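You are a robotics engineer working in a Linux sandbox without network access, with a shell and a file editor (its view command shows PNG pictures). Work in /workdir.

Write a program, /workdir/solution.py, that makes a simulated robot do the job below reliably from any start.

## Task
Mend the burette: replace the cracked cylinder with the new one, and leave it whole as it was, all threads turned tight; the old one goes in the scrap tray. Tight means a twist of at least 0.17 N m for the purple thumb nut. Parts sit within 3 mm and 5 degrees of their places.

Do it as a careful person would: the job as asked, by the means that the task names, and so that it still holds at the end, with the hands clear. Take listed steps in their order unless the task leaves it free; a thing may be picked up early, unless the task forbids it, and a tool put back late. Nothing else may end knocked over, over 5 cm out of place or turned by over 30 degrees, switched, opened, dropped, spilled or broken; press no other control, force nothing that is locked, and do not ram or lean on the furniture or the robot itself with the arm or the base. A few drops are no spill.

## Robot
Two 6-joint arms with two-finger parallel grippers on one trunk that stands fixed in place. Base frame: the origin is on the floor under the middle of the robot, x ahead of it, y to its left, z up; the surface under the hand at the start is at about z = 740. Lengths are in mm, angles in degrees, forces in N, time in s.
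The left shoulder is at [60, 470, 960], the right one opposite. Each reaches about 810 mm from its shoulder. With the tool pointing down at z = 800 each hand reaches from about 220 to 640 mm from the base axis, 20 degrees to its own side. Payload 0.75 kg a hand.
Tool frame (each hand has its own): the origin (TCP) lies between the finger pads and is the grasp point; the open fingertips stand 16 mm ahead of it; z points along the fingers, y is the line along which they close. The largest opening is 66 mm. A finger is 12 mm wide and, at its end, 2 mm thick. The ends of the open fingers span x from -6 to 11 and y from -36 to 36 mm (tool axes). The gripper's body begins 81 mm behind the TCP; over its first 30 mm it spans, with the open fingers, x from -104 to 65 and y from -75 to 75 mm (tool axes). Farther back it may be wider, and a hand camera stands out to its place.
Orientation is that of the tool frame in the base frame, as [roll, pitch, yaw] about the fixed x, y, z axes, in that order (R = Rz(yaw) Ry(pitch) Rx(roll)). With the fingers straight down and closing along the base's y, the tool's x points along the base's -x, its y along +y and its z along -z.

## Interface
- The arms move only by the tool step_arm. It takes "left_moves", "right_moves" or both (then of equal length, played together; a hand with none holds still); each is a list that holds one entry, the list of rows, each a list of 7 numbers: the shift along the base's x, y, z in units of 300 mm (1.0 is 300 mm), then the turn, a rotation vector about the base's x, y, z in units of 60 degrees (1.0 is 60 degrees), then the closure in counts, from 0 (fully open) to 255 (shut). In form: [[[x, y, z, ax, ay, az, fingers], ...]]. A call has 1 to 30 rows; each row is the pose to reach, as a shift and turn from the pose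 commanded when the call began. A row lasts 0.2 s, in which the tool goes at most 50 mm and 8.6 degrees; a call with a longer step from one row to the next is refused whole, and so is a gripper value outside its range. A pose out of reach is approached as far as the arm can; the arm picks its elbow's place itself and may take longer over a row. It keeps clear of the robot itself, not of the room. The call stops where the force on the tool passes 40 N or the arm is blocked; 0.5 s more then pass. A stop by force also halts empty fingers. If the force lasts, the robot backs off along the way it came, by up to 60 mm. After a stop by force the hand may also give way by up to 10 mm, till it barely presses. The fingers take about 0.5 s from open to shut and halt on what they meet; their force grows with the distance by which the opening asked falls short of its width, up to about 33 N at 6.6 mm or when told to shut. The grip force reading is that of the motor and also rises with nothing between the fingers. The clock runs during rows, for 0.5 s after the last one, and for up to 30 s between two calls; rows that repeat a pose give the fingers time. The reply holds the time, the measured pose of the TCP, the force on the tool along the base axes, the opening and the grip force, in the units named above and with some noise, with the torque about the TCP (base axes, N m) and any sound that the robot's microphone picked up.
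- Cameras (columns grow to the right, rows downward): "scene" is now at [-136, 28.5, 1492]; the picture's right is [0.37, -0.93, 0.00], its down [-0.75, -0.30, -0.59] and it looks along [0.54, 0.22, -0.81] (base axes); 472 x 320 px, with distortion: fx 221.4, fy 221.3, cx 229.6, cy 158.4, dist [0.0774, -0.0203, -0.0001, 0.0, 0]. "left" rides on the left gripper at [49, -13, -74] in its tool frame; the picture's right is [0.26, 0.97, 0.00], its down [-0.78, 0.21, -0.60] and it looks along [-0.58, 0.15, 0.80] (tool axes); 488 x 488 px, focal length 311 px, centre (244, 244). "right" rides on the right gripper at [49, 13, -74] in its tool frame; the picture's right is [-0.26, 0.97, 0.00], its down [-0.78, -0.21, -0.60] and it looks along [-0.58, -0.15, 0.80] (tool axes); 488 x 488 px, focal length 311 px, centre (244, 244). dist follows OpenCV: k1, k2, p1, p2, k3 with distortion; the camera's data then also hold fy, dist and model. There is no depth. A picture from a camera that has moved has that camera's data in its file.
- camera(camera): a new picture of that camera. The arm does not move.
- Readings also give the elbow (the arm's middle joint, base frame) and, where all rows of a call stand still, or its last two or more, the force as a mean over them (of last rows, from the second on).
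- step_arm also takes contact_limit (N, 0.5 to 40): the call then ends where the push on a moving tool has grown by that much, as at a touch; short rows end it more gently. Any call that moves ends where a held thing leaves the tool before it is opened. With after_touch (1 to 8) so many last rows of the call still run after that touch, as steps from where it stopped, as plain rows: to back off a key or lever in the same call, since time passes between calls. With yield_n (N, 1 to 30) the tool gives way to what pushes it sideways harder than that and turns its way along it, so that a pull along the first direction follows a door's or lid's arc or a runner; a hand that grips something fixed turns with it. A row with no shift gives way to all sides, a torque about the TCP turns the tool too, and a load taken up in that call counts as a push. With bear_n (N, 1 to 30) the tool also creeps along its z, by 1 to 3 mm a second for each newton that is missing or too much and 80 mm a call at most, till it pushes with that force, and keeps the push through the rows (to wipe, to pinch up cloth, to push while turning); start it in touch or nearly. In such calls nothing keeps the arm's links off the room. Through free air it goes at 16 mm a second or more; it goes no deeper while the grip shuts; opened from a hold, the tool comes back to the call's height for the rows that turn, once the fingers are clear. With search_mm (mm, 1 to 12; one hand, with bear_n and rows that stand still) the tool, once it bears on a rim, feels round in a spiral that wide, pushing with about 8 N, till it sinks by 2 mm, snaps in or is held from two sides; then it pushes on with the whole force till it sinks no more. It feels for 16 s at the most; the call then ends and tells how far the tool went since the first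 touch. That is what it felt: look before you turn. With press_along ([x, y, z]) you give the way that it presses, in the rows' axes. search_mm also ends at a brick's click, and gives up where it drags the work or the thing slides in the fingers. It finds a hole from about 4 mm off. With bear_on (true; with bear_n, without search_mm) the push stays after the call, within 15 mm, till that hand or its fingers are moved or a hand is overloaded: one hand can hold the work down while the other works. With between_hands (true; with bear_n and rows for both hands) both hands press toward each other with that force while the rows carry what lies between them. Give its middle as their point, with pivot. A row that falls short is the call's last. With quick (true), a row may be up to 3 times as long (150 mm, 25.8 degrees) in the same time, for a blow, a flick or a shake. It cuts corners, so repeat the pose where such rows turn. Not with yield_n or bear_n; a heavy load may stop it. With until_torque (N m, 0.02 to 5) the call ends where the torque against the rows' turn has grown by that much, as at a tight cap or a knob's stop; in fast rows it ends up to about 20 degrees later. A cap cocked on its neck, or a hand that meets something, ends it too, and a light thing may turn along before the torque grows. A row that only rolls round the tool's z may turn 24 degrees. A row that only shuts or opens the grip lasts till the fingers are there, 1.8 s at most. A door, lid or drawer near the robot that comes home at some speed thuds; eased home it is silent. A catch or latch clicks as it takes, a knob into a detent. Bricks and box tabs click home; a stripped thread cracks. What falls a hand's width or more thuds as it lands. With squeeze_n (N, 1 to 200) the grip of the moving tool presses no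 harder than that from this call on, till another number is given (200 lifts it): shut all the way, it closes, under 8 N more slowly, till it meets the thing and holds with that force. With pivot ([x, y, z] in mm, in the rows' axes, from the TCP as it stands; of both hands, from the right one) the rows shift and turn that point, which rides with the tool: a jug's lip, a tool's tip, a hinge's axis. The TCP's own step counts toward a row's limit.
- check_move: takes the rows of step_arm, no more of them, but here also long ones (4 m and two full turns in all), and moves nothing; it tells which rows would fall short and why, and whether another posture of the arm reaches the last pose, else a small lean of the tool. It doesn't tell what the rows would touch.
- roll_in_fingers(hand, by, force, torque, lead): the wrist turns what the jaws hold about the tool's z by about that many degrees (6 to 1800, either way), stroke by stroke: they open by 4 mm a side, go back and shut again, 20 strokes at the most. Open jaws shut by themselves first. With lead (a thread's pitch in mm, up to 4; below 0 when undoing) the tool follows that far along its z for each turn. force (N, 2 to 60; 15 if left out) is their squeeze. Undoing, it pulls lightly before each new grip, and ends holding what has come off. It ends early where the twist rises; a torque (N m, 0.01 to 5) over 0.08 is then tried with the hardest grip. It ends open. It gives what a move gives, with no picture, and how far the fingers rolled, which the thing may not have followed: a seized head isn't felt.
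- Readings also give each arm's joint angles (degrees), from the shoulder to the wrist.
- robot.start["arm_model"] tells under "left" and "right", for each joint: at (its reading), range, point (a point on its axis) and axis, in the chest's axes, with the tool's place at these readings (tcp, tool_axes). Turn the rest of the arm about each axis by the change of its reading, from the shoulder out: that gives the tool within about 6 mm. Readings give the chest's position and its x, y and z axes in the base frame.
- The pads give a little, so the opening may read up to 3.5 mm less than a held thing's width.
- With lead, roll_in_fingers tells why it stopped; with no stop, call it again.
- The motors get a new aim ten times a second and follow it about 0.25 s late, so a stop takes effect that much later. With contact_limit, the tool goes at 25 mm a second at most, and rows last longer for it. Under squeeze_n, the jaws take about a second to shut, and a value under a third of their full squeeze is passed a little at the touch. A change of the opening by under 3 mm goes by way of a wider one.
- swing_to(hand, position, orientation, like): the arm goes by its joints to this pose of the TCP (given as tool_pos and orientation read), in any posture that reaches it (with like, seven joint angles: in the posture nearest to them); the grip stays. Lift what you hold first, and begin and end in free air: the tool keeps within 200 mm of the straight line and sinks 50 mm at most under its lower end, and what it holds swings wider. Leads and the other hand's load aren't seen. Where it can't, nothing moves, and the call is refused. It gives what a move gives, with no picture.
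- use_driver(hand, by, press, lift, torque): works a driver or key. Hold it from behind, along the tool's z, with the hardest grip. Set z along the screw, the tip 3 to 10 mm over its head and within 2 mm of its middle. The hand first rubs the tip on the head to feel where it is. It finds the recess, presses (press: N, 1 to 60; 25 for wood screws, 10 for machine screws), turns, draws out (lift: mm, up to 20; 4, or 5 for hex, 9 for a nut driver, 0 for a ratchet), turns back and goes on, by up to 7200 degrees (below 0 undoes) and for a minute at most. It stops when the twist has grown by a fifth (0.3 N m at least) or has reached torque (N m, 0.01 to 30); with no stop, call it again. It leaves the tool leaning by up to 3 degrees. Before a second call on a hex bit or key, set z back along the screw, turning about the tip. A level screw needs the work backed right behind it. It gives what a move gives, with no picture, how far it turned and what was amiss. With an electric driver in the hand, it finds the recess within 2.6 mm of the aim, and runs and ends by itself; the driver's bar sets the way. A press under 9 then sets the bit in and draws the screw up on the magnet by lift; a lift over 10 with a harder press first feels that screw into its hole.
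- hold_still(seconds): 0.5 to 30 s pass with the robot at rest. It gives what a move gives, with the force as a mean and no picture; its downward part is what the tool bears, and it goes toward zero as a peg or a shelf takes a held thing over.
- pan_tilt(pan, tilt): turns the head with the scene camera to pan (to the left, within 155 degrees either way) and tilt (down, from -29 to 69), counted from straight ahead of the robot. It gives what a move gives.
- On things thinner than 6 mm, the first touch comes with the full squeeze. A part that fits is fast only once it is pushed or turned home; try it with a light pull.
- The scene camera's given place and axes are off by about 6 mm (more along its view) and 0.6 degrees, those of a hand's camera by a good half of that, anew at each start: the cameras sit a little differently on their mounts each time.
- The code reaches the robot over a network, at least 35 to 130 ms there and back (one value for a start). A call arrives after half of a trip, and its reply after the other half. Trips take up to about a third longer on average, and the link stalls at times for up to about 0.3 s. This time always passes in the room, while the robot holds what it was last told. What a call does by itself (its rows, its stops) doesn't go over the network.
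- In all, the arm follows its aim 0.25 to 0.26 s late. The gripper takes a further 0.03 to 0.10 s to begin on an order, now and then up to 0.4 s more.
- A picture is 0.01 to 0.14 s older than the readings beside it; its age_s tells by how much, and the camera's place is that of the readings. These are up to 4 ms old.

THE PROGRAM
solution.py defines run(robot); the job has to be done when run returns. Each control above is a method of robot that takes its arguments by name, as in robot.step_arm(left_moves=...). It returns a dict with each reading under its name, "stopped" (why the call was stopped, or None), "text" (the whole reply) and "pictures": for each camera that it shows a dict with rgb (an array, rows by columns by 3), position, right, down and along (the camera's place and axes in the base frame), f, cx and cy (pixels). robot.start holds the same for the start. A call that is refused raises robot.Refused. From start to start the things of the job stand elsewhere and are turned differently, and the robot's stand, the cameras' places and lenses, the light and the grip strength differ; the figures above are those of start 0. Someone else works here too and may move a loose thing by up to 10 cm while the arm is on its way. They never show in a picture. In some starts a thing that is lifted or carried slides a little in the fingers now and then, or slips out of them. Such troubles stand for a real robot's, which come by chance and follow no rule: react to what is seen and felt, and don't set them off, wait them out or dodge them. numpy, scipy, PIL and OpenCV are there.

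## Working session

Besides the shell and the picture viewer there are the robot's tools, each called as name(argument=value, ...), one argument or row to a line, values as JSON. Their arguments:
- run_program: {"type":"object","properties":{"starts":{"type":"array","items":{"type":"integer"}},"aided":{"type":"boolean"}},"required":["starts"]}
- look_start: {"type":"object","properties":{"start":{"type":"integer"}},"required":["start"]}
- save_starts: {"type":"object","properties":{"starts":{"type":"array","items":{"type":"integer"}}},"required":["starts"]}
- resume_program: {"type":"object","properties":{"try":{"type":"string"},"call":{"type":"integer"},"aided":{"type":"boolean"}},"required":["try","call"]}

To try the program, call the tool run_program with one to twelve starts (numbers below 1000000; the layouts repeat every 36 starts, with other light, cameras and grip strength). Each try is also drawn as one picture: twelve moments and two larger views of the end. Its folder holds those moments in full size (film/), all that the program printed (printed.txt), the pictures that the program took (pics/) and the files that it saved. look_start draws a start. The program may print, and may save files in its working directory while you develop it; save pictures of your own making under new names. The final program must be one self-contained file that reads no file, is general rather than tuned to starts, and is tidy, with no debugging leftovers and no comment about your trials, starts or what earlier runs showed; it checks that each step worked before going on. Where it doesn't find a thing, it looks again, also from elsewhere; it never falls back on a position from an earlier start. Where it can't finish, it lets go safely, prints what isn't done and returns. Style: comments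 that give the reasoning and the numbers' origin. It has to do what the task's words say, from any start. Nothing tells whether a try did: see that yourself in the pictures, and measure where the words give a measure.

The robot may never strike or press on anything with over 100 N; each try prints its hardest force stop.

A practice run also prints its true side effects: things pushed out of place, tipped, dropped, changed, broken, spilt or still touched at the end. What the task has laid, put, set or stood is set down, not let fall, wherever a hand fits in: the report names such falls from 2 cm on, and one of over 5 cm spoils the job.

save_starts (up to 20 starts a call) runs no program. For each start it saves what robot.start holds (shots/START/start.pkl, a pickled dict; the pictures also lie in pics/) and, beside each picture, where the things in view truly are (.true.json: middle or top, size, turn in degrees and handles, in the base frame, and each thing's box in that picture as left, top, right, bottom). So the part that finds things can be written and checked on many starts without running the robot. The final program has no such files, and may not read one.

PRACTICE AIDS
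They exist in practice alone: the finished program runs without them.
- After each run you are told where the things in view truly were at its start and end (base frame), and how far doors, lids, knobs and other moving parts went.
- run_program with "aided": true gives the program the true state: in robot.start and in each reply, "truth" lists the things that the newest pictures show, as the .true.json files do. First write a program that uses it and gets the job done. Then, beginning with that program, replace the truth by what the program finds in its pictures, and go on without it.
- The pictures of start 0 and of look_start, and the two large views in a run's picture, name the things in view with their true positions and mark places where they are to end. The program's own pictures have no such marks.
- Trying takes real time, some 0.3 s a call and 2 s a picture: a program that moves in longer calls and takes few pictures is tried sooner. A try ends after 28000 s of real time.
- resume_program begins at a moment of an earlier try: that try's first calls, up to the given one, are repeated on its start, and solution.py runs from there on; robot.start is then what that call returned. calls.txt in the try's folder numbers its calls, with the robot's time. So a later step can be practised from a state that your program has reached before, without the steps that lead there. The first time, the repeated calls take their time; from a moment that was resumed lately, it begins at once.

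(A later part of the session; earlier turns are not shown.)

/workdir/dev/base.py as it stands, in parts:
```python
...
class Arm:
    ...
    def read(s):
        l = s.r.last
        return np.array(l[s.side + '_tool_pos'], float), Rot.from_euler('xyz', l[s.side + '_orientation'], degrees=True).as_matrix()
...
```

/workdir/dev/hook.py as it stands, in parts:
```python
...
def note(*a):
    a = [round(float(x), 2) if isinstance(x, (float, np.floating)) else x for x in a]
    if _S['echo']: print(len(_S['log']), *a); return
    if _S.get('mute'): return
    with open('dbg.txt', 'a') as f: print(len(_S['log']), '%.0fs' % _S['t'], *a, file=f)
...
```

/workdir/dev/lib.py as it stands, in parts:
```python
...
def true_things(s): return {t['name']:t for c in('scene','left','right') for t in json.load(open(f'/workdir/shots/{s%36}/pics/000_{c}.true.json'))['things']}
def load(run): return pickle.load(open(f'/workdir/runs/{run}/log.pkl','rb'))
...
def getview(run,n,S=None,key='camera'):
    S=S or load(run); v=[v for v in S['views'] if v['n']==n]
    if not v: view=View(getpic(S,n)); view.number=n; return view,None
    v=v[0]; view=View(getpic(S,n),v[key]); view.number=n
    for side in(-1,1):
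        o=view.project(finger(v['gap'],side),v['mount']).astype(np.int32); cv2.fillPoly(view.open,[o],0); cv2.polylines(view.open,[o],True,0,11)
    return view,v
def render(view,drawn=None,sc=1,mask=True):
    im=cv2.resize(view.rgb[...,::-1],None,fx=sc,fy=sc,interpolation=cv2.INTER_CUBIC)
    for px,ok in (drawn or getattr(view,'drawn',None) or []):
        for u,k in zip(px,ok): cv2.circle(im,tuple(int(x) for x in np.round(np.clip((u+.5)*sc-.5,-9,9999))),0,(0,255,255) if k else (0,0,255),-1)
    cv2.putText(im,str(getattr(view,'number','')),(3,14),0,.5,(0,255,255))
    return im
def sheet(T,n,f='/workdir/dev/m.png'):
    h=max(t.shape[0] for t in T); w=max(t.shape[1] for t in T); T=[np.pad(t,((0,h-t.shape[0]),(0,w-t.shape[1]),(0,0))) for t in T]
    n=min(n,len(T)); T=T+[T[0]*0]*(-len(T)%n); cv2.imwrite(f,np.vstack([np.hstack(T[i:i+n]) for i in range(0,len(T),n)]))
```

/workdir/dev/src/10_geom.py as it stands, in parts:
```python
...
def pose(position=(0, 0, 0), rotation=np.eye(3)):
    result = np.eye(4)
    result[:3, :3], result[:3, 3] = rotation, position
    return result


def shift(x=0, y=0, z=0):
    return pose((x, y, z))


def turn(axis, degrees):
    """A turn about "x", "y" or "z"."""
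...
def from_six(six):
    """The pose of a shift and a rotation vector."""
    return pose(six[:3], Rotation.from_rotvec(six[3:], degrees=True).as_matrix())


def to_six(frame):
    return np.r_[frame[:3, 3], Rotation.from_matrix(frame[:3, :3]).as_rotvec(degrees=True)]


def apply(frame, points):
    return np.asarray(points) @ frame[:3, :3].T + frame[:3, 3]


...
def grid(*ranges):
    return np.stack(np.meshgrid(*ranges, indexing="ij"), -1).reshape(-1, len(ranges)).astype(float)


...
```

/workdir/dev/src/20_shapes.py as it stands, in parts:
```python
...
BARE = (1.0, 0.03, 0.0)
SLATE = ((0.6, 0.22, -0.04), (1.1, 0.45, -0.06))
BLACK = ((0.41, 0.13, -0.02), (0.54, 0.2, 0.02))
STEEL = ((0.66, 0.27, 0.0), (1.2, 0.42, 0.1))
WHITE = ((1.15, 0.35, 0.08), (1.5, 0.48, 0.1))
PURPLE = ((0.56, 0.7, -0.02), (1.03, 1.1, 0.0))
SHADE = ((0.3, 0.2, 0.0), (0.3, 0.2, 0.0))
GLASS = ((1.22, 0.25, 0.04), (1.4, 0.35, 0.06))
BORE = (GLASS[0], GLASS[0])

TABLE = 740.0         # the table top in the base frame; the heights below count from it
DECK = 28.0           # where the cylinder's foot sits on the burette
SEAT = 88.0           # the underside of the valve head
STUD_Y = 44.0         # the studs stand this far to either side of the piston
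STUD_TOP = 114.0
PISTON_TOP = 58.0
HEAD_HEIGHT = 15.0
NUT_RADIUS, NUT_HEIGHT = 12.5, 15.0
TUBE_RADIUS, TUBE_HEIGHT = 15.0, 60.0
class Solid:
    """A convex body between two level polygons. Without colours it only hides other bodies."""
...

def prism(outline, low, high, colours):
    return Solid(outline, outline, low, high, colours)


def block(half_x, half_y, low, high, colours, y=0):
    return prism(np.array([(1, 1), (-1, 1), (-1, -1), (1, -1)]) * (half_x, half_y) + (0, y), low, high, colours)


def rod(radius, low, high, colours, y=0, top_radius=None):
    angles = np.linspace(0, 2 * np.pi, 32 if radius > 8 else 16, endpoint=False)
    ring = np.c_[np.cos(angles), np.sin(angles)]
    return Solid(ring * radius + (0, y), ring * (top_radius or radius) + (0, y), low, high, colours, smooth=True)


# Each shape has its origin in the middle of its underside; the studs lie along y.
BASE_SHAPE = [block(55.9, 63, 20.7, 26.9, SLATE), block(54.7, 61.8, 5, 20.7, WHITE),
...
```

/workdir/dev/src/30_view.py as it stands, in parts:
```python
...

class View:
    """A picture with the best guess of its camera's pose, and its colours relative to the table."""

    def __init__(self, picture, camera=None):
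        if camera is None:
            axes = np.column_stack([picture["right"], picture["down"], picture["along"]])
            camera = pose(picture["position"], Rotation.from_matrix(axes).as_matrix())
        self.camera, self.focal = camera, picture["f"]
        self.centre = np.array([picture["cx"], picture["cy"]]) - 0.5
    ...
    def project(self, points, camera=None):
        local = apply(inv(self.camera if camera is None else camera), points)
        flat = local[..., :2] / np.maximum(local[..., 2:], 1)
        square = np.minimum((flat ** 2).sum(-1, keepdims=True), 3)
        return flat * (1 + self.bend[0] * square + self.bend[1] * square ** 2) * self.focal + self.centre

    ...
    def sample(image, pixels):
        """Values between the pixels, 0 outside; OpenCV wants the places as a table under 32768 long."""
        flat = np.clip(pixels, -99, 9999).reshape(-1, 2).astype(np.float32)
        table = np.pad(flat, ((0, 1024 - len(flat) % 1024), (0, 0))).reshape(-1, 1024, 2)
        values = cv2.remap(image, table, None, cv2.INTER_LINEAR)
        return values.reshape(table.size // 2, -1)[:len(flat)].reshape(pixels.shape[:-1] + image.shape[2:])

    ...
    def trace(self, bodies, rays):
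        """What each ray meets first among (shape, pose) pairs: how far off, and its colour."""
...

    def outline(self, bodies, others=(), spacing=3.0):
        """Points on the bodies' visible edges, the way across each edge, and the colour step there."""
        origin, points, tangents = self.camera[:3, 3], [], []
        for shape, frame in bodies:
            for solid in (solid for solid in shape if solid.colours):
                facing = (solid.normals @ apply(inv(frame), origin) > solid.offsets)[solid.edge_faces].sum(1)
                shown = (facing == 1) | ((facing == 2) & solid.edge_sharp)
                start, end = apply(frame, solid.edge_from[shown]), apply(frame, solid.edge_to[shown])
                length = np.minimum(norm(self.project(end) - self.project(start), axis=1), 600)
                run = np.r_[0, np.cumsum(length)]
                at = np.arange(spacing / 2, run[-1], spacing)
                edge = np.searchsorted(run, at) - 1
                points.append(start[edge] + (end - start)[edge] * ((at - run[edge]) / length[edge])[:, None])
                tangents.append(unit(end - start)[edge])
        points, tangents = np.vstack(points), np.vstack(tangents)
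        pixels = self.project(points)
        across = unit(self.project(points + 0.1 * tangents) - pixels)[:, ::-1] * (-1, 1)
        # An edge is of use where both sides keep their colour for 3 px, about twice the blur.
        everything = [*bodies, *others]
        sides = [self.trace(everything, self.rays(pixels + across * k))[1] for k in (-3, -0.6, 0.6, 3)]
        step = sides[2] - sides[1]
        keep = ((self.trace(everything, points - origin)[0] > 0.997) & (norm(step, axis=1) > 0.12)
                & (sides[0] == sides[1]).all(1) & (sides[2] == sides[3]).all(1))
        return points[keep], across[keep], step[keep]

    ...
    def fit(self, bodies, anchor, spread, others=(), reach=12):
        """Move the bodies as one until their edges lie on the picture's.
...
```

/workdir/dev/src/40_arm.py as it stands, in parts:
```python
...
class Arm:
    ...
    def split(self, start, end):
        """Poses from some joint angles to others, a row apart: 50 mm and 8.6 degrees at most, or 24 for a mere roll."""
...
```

View /workdir/dev/m.png

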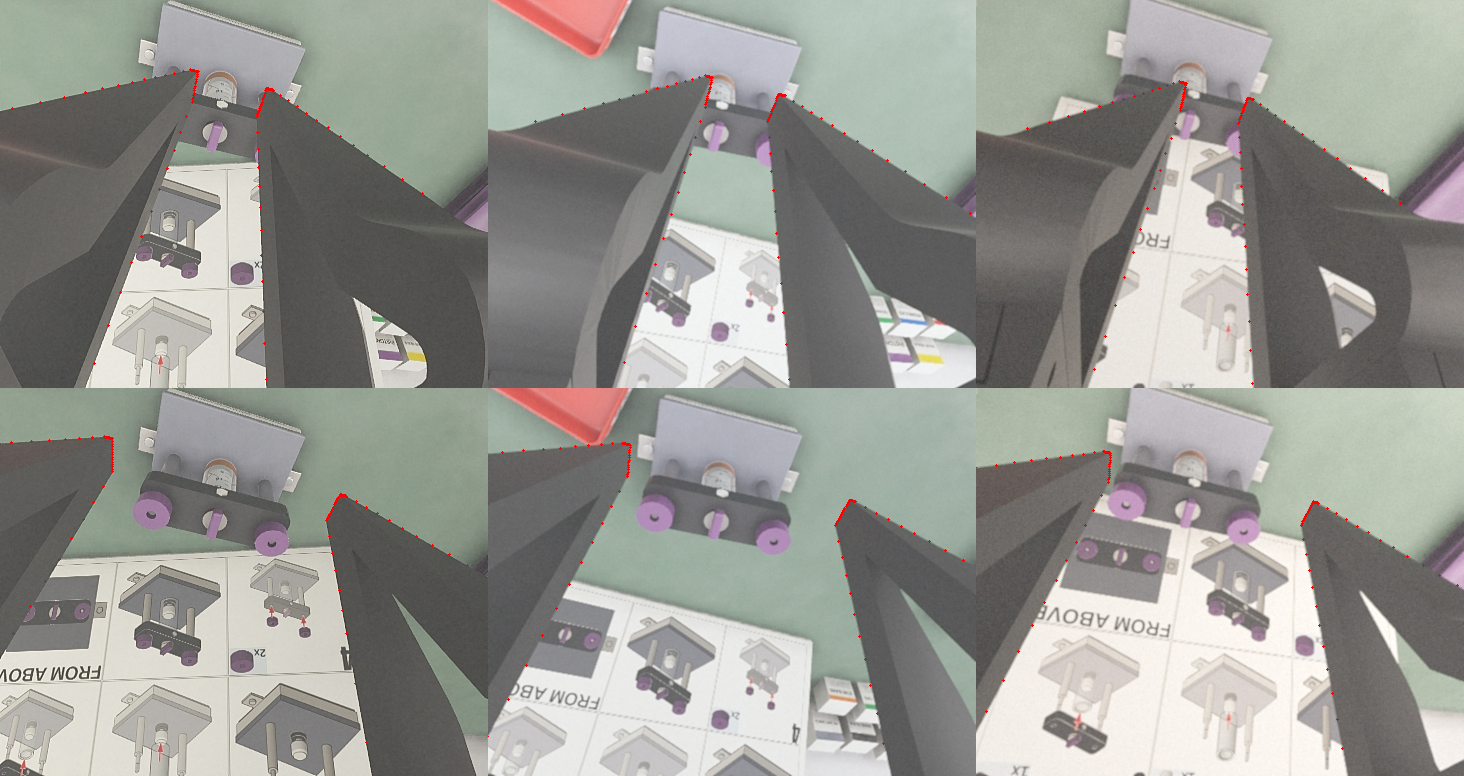

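```bash
cd /workdir && python3 - <<'EOF'
f='dev/src/20_shapes.py'; s=open(f).read()
s=s.replace("BORE = (GLASS[0], GLASS[0])\n","BORE = (GLASS[0], GLASS[0])\nORANGE = ((0.82, 0.4, 0.75),) * 2\nRED = ((0.9, 1.5, 1.1),) * 2\n")
s=s.replace("SHADE = ((0.3, 0.2, 0.0), (0.3, 0.2, 0.0))","SHADE = ((0.3, 0.2, 0.0),) * 2")
s=s.replace("STUD_TOP = 114.0\nPISTON_TOP = 58.0\nHEAD_HEIGHT = 15.0\n","""NUT_SEAT = 103.0      # the top of the valve head
THREAD = 6.0          # a nut comes free this much higher, at 1 mm a turn
STUD_TOP = 114.5
PISTON_TOP = 53.5
TRAY_FLOOR = 4.0
""")
s=s.replace('''

def prism(''','''
    def distance(self, points):
        """How far points lie outside the body; a little short of it beyond the corners."""
        return (points @ self.normals.T - self.offsets).max(-1)


def prism(''')
s=s.replace("def block(half_x, half_y, low, high, colours, y=0):","def block(half_x, half_y, low, high, colours, x=0, y=0):").replace("(half_x, half_y) + (0, y)","(half_x, half_y) + (x, y)")
s=s[:s.index("# Each shape has its origin")]+'''def corners(shape):
    return np.vstack([solid.corners for solid in shape])


def distance(points, bodies):
    """How far points lie from the nearest of some (shape, pose) pairs."""
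    nearest = np.full(np.shape(points)[:-1], np.inf)
    for shape, frame in bodies:
        local = apply(inv(frame), points)
        for solid in shape:
            nearest = np.minimum(nearest, solid.distance(local))
    return nearest


# Each shape has its origin in the middle of its underside; the studs lie along y.
BASE_SHAPE = [block(55.9, 63, 20.7, 26.9, SLATE), block(54.7, 61.8, 5, 20.7, WHITE), block(11.8, 82, 0, 2.9, WHITE),
              rod(10.3, 26.9, 38, BLACK), rod(10.7, 38, 51, WHITE), rod(10.7, 51, PISTON_TOP, WHITE, top_radius=8.2)]
for stud_y in (-STUD_Y, STUD_Y):
    BASE_SHAPE += [rod(6.4, 26.9, SEAT - 1, STEEL, stud_y), rod(3, SEAT - 1, NUT_SEAT, None, stud_y),
                   rod(3.1, NUT_SEAT, STUD_TOP, (WHITE[1],) * 2, stud_y)]
HEAD_OUTLINE = np.array([(18, 50.6), (12.6, 56), (-12.6, 56), (-18, 50.6)])
HEAD_SHAPE = [prism(np.vstack([HEAD_OUTLINE, -HEAD_OUTLINE]), 0, NUT_SEAT - SEAT, BLACK), rod(9.1, 15, 19.6, STEEL),
              block(11.5, 3.2, 19.6, 26.2, PURPLE), block(21, 5, 2, 13, None)]
NUT_SHAPE = [rod(NUT_RADIUS, 4.1, NUT_HEIGHT, PURPLE), rod(3.1, 14, NUT_HEIGHT + 0.01, SHADE), rod(7, 0, 4.1, None)]
TUBE_SHAPE = [rod(TUBE_RADIUS, 0, TUBE_HEIGHT, GLASS), rod(11, 59, TUBE_HEIGHT + 0.01, BORE)]
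CRACKED_SHAPE = [*TUBE_SHAPE, rod(TUBE_RADIUS + 0.1, 3, 13, ORANGE)]
TRAY_SHAPE = [block(55, 50, 0, TRAY_FLOOR, RED), *(block(1.5, 50, 0, 28, RED, x=x) for x in (-53.5, 53.5)),
              *(block(55, 1.5, 0, 28, RED, y=y) for y in (-48.5, 48.5))]
# The leaflet leans back from its foot, which is its origin; the robot's own platform stands in the base frame.
LEAFLET_SHAPE = [Solid(*(np.array([(185, 215), (x, 215), (x, -215), (185, -215)]) for x in (0, 125)), 0, 265, None)]
PLATFORM = ([block(205, 600, 0, 835, None)], np.eye(4))
'''
open(f,'w').write(s)

f='dev/src/30_view.py'; s=open(f).read()
s=s.replace('''class View:''','''def likeness(seen, expected):
    """How alike colours are, from 0 to 1. Brightness counts little: the hands cast shadows."""
    seen, expected = (np.concatenate([np.log(colour[..., :1] + 0.01), colour[..., 1:] / (colour[..., :1] + 0.01)], -1)
                      for colour in (np.asarray(seen), np.asarray(expected)))
    return np.exp(-0.5 * (((seen - expected) / ((0.4, 0.055, 0.1) + (0, 0.2, 0.25) * abs(expected))) ** 2).sum(-1))


class View:''')
s=s.replace('''    def outline(self''','''    def expect(self, bodies):
        """Note for each pixel how near the known bodies are there, and how well they or the table explain it."""
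        rows, columns = self.open.shape
        depth, colour = self.trace(bodies, self.rays(grid(np.arange(1.5, rows, 4), np.arange(1.5, columns, 4))[:, ::-1]))
        coarse = np.c_[np.minimum(depth, 9999), colour].reshape(len(np.arange(1.5, rows, 4)), -1, 4).astype(np.float32)
        fine = cv2.resize(coarse, (columns, rows), interpolation=cv2.INTER_NEAREST)
        explained = np.nan_to_num(likeness(self.colour, fine[..., 1:]), nan=0.5)
        self.known = np.dstack([self.open, fine[..., 0], explained]).astype(np.float32)

    def match(self, shape, frame, shifts=((0, 0, 0),)):
        """For each shift of a body: how much better it explains its pixels than what is known, and its share in sight.

        Its colour must also end at its outline, or any large patch of that colour would do.
        """
        pixels = self.project(apply(frame, corners(shape)))
        step = np.ptp(pixels, axis=0).max() / 14
        ranges = [np.arange(low - 2.5 * step, high + 3 * step, step) for low, high in zip(pixels.min(0), pixels.max(0))]
        rays = self.rays(grid(*ranges))
        depth, colour = self.trace([(shape, frame)], rays)
        inside = np.isfinite(depth + colour[:, 0])
        if inside.sum() < 10:
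            return np.zeros(len(shifts)), np.zeros(len(shifts))
        around = cv2.dilate(inside.reshape(len(ranges[0]), -1).astype(np.uint8), np.ones((5, 5))).ravel() > np.isfinite(depth)
        depth[~inside], colour[~inside] = depth[inside].mean(), np.median(colour[inside], 0)
        points = (self.camera[:3, 3] + rays * depth[:, None])[inside | around] + np.array(shifts)[:, None]
        colour, inside = colour[inside | around], inside[inside | around]
        pixels = self.project(points)
        free, known_depth, explained = np.moveaxis(self.sample(self.known, pixels), 2, 0)
        seen = (free > 0.99) & (apply(inv(self.camera), points)[..., 2] < known_depth + 5)
        gain = (likeness(self.sample(self.colour, pixels), colour) - explained) * seen
        share = seen[:, inside].mean(1)
        spill = np.maximum(gain[:, ~inside], 0).sum(1) / (seen[:, ~inside].sum(1) + 1)
        return gain[:, inside].mean(1) / np.maximum(share, 0.6) - spill, share

    def search(self, shape, rests, spots):
        """The likeliest few poses of a body that lies in one of the rests (poses over the origin) on one of the spots."""
        found = []
        colours = np.array([colour for solid in shape if solid.colours for colour in solid.colours])
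        for rest in rests:
            pixels = self.project(spots + apply(rest, shape[0].corners.mean(0)))
            free, _, explained = self.sample(self.known, pixels).T
            likely = spots[(free > 0.99) & (likeness(self.sample(self.colour, pixels)[:, None], colours).max(1) > explained + 0.1)]
            # A body looks much the same within a fifth of the camera's height, so one drawing serves such a patch.
            patches = np.round(likely[:, :2] * 5 / (self.camera[2, 3] - TABLE)) @ (1, 1000)
            for patch in (likely[patches == number] for number in np.unique(patches)):
                scores = self.match(shape, pose(patch.mean(0)) @ rest, patch - patch.mean(0))[0]
                found.append((scores.max(), pose(patch[scores.argmax()]) @ rest))
        found.sort(key=lambda entry: -entry[0])
        note("search", getattr(self, "number", ""), [(round(float(score), 2), frame[:3, 3]) for score, frame in found[:3]])  #D
        return [frame for score, frame in found[:6] if score > 0.15]

    def outline(self''')
open(f,'w').write(s)
EOF
cat > dev/an17.py <<'EOF'
exec(open('/workdir/dev/lib.py').read()); note=lambda *a:None
T=[]
def find_leaflet(view, burette):
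    guesses = grid(np.arange(60, 330, 5), np.arange(-150, 151, 20), np.arange(-36, 37, 2))
    green = np.clip(likeness(view.colour, BARE)*1.5,0,1).astype(np.float32); paper=likeness(view.colour, (1.55,.5,.1)).astype(np.float32)
    x,y,a=guesses.T[:,:,None]; a=np.radians(a); t=np.linspace(-205,205,24)
    def at(img,d,t=t): return view.sample(img, view.project(burette[:3,3]+np.stack([x+d*np.cos(a)-t*np.sin(a), y+d*np.sin(a)+t*np.cos(a), 0*x*t],-1)))
    score=(at(green,-9)*(at(paper,9)-at(green,9))).mean(1)-0.15*at(paper,15,np.array([-225,225])).mean(1)
    b=guesses[score.argmax()]
    return pose(burette[:3,3]+(*b[:2],0))@turn('z',b[2]), score.max()
for r in sorted(glob.glob('runs/017*')):
    S=load(r[5:]); t=true_things(int(r.split('start')[1])); view,_=getview('',1,S); t0=_time.time()
    view.expect([PLATFORM])
    c=view.search(BASE_SHAPE+[Solid(s.corners[:len(s.corners)//2,:2]+(0,y),s.corners[len(s.corners)//2:,:2]+(0,y),s.corners[0,2]+z,s.corners[-1,2]+z,s.colours) for sh,y,z in((HEAD_SHAPE,0,88),(NUT_SHAPE,44,103),(NUT_SHAPE,-44,103)) for s in sh],[turn('z',a) for a in range(-90,90,10)],grid(np.arange(300,620,6),np.arange(-350,350,6),[TABLE]))
    B=c[0]; b0=to_six(B)
    def bodies(B): return [(BASE_SHAPE,B),(HEAD_SHAPE,B@shift(z=88))]+[(NUT_SHAPE,B@shift(0,y,103)) for y in(44,-44)]
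    six,_,sh,n=view.fit(bodies(B),B,np.diag(np.array([5,5,.01,.01,.01,6])**2),reach=4); B=B@from_six(six)
    L,sc=find_leaflet(view,B)
    l=t.get('burette leaflet'); le=l and to_six(inv(shift(*l['centre'][:2],740)@turn('z',l['yaw']+90)@shift(x=-88))@L)[[0,1,5]]
    known=bodies(B)+[PLATFORM,(LEAFLET_SHAPE,L)]; view.expect(known); out=[]
    for shape,name,rests in((TRAY_SHAPE,'scrap tray',[turn('z',a) for a in range(0,180,15)]),(TUBE_SHAPE,'new cylinder',[np.eye(4)])):
        c=view.search(shape,rests,grid(np.arange(250,680,5),np.arange(-400,450,5),[TABLE]))
        out+=[c[0][:2,3]-t[name]['centre'][:2],view.match(shape,c[0])[0]] if c else [None]
    print(r[9:],b0[:2]-t['valve head']['centre'][:2],round(b0[5]),B[:2,3]-t['valve head']['centre'][:2],to_six(B)[5:],round(sh,2),n,'leaf',le,round(sc,2),*out,round(_time.time()-t0,1))
    im=render(view,None,2); cv2.polylines(im,[(view.project(apply(L,[(0,210,0),(125,210,265),(125,-210,265),(0,-210,0)]))*2).astype(np.int32)],True,(0,0,255)); T.append(cv2.getRectSubPix(im,(340,280),tuple(view.project(apply(B,(80,0,80)))*2)))
sheet(T,4)
EOF
python3 dev/an17.py
```

```text
start1 [6. 8.] 0 [5.2  6.53] [-1.03] 1.0 30 leaf None 0.68 [5. 2.] [0.73] [3. 6.] [0.7] 2.3
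start10 [-6. -2.] 0 [-5.8  -1.57] [0.04] 0.85 44 leaf [-13.98   2.33  -1.  ] 0.57 [1. 0.] [0.73] [-1. -5.] [0.66] 2.9
start11 [ 4. -8.] 0 [ 4.79 -9.35] [0.06] 0.89 34 leaf None 0.71 [  9. -12.] [0.71] [ 3. -9.] [0.41] 2.3
start14 [ 6. -4.] 0 [ 6.59 -5.76] [-0.14] 0.87 54 leaf None 0.78 [10. -5.] [0.72] [ -34. -268.] [0.21] 2.7
start15 [12.  6.] 0 [11.67  5.15] [0.12] 0.94 30 leaf None 0.63 [18.  5.] [0.76] [14.  3.] [0.69] 2.3
start19 [6. 8.] 0 [8.19 9.95] [-0.37] 0.8 28 leaf None 0.7 [10.  9.] [0.78] [7. 9.] [0.52] 2.1
start20 [ 6. -8.] 0 [ 6.83 -7.09] [-0.76] 0.85 33 leaf [ 3.89 -4.55 -1.  ] 0.47 [ 10. -10.] [0.68] [  7. -11.] [0.64] 3.0
start22 [ 0. -2.] 0 [ 1.22 -2.65] [0.03] 0.93 41 leaf None 0.67 [ 5. -5.] [0.66] [ 8. -6.] [0.64] 2.4
start27 [10.  8.] 0 [12.    8.83] [-0.27] 0.92 44 leaf None 0.63 [19.  5.] [0.74] [14.  7.] [0.7] 2.7
start35 [ 6. -4.] 0 [ 6.68 -3.84] [-0.47] 0.88 29 leaf [-4.06 -7.34 -1.  ] 0.48 [10. -5.] [0.69] [ 9. -5.] [0.63] 2.4
start7 [12. -8.] 0 [10.35 -8.19] [-0.97] 0.89 32 leaf None 0.67 [ 12. -11.] [0.76] [10. -8.] [0.39] 2.4
start9 [-12.   6.] 0 [-8.18  0.22] [0.29] 0.85 44 leaf None 0.82 [0. 0.] [0.68] [-7.  1.] [0.46] 2.1
```

View /workdir/dev/m.png

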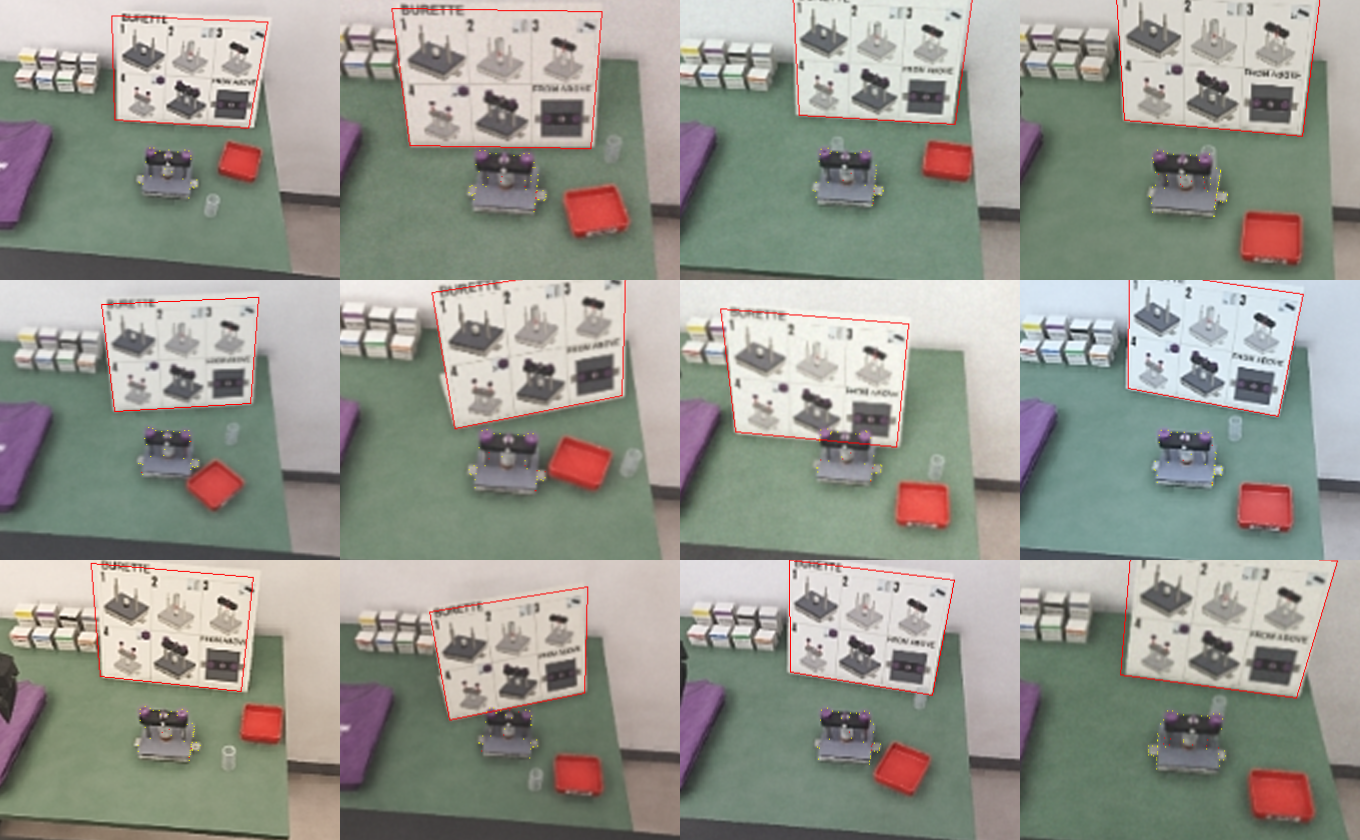

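```bash
cd /workdir && ls dev dev/src runs | head -120 && cat dev/src/10_geom.py dev/src/20_shapes.py
```

```text
dev:
an1.py
an10.py
an11.py
an12.py
an13.py
an14.py
an15.py
an16.py
an17.py
an2.py
an3.py
an4.py
an5.py
an6.py
an7.py
an8.py
an9.py
ba0.py
base.py
crop.py
e1.py
e10.py
e11.py
e2.py
e3.py
e4.py
e5.py
e6.py
e7.py
e8.py
e9.py
hook.py
kin.py
lib.py
m.png
mont.py
plot.py
scenes0.png
scenes1.png
scenes2.png
show.py
src
summ.py
trk0.py
v1.pkl
v2.pkl
zoom.py

dev/src:
10_geom.py
20_shapes.py
30_view.py
40_arm.py

runs:
002_start1
004_start0
005_start0
005_start36
006_start1
006_start15
006_start16
006_start19
006_start25
006_start33
007_start0
007_start23
007_start29
008_start0
009_start0
010_start0
011_start0
012_start0
012_start6
012_start8
013_start0
014_start0
015_start0
016_start0
017_start1
017_start10
017_start11
017_start14
017_start15
017_start19
017_start20
017_start22
017_start27
017_start35
017_start7
017_start9
import itertools

import cv2
import numpy as np
from numpy.linalg import inv, norm
from scipy.spatial.transform import Rotation


class Trouble(Exception):
    """A step did not work; the text says what was seen or felt."""


# ---------------------------------------------------------------------------------------------
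# Poses: 4 x 4 matrices, in mm and degrees
# ---------------------------------------------------------------------------------------------

def pose(position=(0, 0, 0), rotation=np.eye(3)):
    result = np.eye(4)
    result[:3, :3], result[:3, 3] = rotation, position
    return result


def shift(x=0, y=0, z=0):
    return pose((x, y, z))


def turn(axis, degrees):
    """A turn about "x", "y" or "z"."""
    i, j = {"x": (1, 2), "y": (2, 0), "z": (0, 1)}[axis]
    result = np.eye(4)
    result[i, i] = result[j, j] = np.cos(np.radians(degrees))
    result[j, i] = np.sin(np.radians(degrees))
    result[i, j] = -result[j, i]
    return result


def from_six(six):
    """The pose of a shift and a rotation vector."""
    return pose(six[:3], Rotation.from_rotvec(six[3:], degrees=True).as_matrix())


def to_six(frame):
    return np.r_[frame[:3, 3], Rotation.from_matrix(frame[:3, :3]).as_rotvec(degrees=True)]


def apply(frame, points):
    return np.asarray(points) @ frame[:3, :3].T + frame[:3, 3]


def between(start, end, part):
    return start @ from_six(part * to_six(inv(start) @ end))


def unit(vectors):
    return vectors / (norm(vectors, axis=-1, keepdims=True) + 1e-12)


def bearing(vector):
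    return np.degrees(np.arctan2(vector[1], vector[0]))


def wrap(degrees):
    return (degrees + 180) % 360 - 180


def tilt(frame):
    """The angle of a frame's z axis from straight up."""
    return np.degrees(np.arccos(np.clip(frame[2, 2], -1, 1)))


def grid(*ranges):
    return np.stack(np.meshgrid(*ranges, indexing="ij"), -1).reshape(-1, len(ranges)).astype(float)


DOWN = turn("y", 180)  # fingers down, the hand camera on the robot's side of them


# ---------------------------------------------------------------------------------------------
# Shapes of the parts, measured in close pictures from several sides
# ---------------------------------------------------------------------------------------------

# Colours as View gives them (brightness, magenta, warmth; the bare table is 1, 0, 0), for a
# solid's sides and for its top.
BARE = (1.0, 0.03, 0.0)
SLATE = ((0.6, 0.22, -0.04), (1.1, 0.45, -0.06))
BLACK = ((0.41, 0.13, -0.02), (0.54, 0.2, 0.02))
STEEL = ((0.66, 0.27, 0.0), (1.2, 0.42, 0.1))
WHITE = ((1.15, 0.35, 0.08), (1.5, 0.48, 0.1))
PURPLE = ((0.56, 0.7, -0.02), (1.03, 1.1, 0.0))
SHADE = ((0.3, 0.2, 0.0),) * 2
GLASS = ((1.22, 0.25, 0.04), (1.4, 0.35, 0.06))
BORE = (GLASS[0], GLASS[0])
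ORANGE = ((0.82, 0.4, 0.75),) * 2
RED = ((0.9, 1.5, 1.1),) * 2

TABLE = 740.0         # the table top in the base frame; the heights below count from it
DECK = 28.0           # where the cylinder's foot sits on the burette
SEAT = 88.0           # the underside of the valve head
STUD_Y = 44.0         # the studs stand this far to either side of the piston
NUT_SEAT = 103.0      # the top of the valve head
THREAD = 6.0          # a nut comes free this much higher, at 1 mm a turn
STUD_TOP = 114.5
PISTON_TOP = 53.5
TRAY_FLOOR = 4.0
NUT_RADIUS, NUT_HEIGHT = 12.5, 15.0
TUBE_RADIUS, TUBE_HEIGHT = 15.0, 60.0


class Solid:
    """A convex body between two level polygons. Without colours it only hides other bodies."""

    def __init__(self, lower, upper, low, high, colours, smooth=False):
        count = len(lower)
        lower, upper = np.c_[lower, np.full(count, low)], np.c_[upper, np.full(count, high)]
        this = np.arange(count)
        after = (this + 1) % count
        self.colours, self.corners = colours, np.vstack([lower, upper])
        # Faces: the sides, then the bottom, then the top.
        normals = unit(np.vstack([np.cross(lower[after] - lower, upper - lower), (0, 0, 1), (0, 0, 1)]))
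        on_face = np.vstack([lower, lower[0], upper[0]])
        self.normals = normals * np.sign(((on_face - self.corners.mean(0)) * normals).sum(1))[:, None]
        self.offsets = (self.normals * on_face).sum(1)
        self.edge_from = np.vstack([lower, upper, lower])
        self.edge_to = np.vstack([lower[after], upper[after], upper])
        self.edge_faces = np.c_[np.tile(this, 3), np.r_[[count] * count, [count + 1] * count, (this - 1) % count]]
        self.edge_sharp = np.r_[[True] * (2 * count), [not smooth] * count]

    def hit(self, origin, rays):
        """How far along each ray it enters the body (inf for never), and whether by the top."""
        slope = rays @ self.normals.T + 1e-12
        reach = (self.offsets - self.normals @ origin) / slope
        entries = np.where(slope < 0, reach, -np.inf)
        entry, leave = entries.max(1), np.where(slope > 0, reach, np.inf).min(1)
        return np.where((0 < entry) & (entry < leave), entry, np.inf), entries[:, -1] == entry

    def distance(self, points):
        """How far points lie outside the body; a little short of it beyond the corners."""
        return (points @ self.normals.T - self.offsets).max(-1)


def prism(outline, low, high, colours):
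    return Solid(outline, outline, low, high, colours)


def block(half_x, half_y, low, high, colours, x=0, y=0):
    return prism(np.array([(1, 1), (-1, 1), (-1, -1), (1, -1)]) * (half_x, half_y) + (x, y), low, high, colours)


def rod(radius, low, high, colours, y=0, top_radius=None):
    angles = np.linspace(0, 2 * np.pi, 32 if radius > 8 else 16, endpoint=False)
    ring = np.c_[np.cos(angles), np.sin(angles)]
    return Solid(ring * radius + (0, y), ring * (top_radius or radius) + (0, y), low, high, colours, smooth=True)


def corners(shape):
    return np.vstack([solid.corners for solid in shape])


def distance(points, bodies):
    """How far points lie from the nearest of some (shape, pose) pairs."""
    nearest = np.full(np.shape(points)[:-1], np.inf)
    for shape, frame in bodies:
        local = apply(inv(frame), points)
        for solid in shape:
            nearest = np.minimum(nearest, solid.distance(local))
    return nearest


# Each shape has its origin in the middle of its underside; the studs lie along y.
BASE_SHAPE = [block(55.9, 63, 20.7, 26.9, SLATE), block(54.7, 61.8, 5, 20.7, WHITE), block(11.8, 82, 0, 2.9, WHITE),
              rod(10.3, 26.9, 38, BLACK), rod(10.7, 38, 51, WHITE), rod(10.7, 51, PISTON_TOP, WHITE, top_radius=8.2)]
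for stud_y in (-STUD_Y, STUD_Y):
    BASE_SHAPE += [rod(6.4, 26.9, SEAT - 1, STEEL, stud_y), rod(3, SEAT - 1, NUT_SEAT, None, stud_y),
                   rod(3.1, NUT_SEAT, STUD_TOP, (WHITE[1],) * 2, stud_y)]
HEAD_OUTLINE = np.array([(18, 50.6), (12.6, 56), (-12.6, 56), (-18, 50.6)])
HEAD_SHAPE = [prism(np.vstack([HEAD_OUTLINE, -HEAD_OUTLINE]), 0, NUT_SEAT - SEAT, BLACK), rod(9.1, 15, 19.6, STEEL),
              block(11.5, 3.2, 19.6, 26.2, PURPLE), block(21, 5, 2, 13, None)]
NUT_SHAPE = [rod(NUT_RADIUS, 4.1, NUT_HEIGHT, PURPLE), rod(3.1, 14, NUT_HEIGHT + 0.01, SHADE), rod(7, 0, 4.1, None)]
TUBE_SHAPE = [rod(TUBE_RADIUS, 0, TUBE_HEIGHT, GLASS), rod(11, 59, TUBE_HEIGHT + 0.01, BORE)]
CRACKED_SHAPE = [*TUBE_SHAPE, rod(TUBE_RADIUS + 0.1, 3, 13, ORANGE)]
TRAY_SHAPE = [block(55, 50, 0, TRAY_FLOOR, RED), *(block(1.5, 50, 0, 28, RED, x=x) for x in (-53.5, 53.5)),
              *(block(55, 1.5, 0, 28, RED, y=y) for y in (-48.5, 48.5))]
# The leaflet leans back from its foot, which is its origin; the robot's own platform stands in the base frame.
LEAFLET_SHAPE = [Solid(*(np.array([(185, 215), (x, 215), (x, -215), (185, -215)]) for x in (0, 125)), 0, 265, None)]
PLATFORM = ([block(205, 600, 0, 835, None)], np.eye(4))
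```

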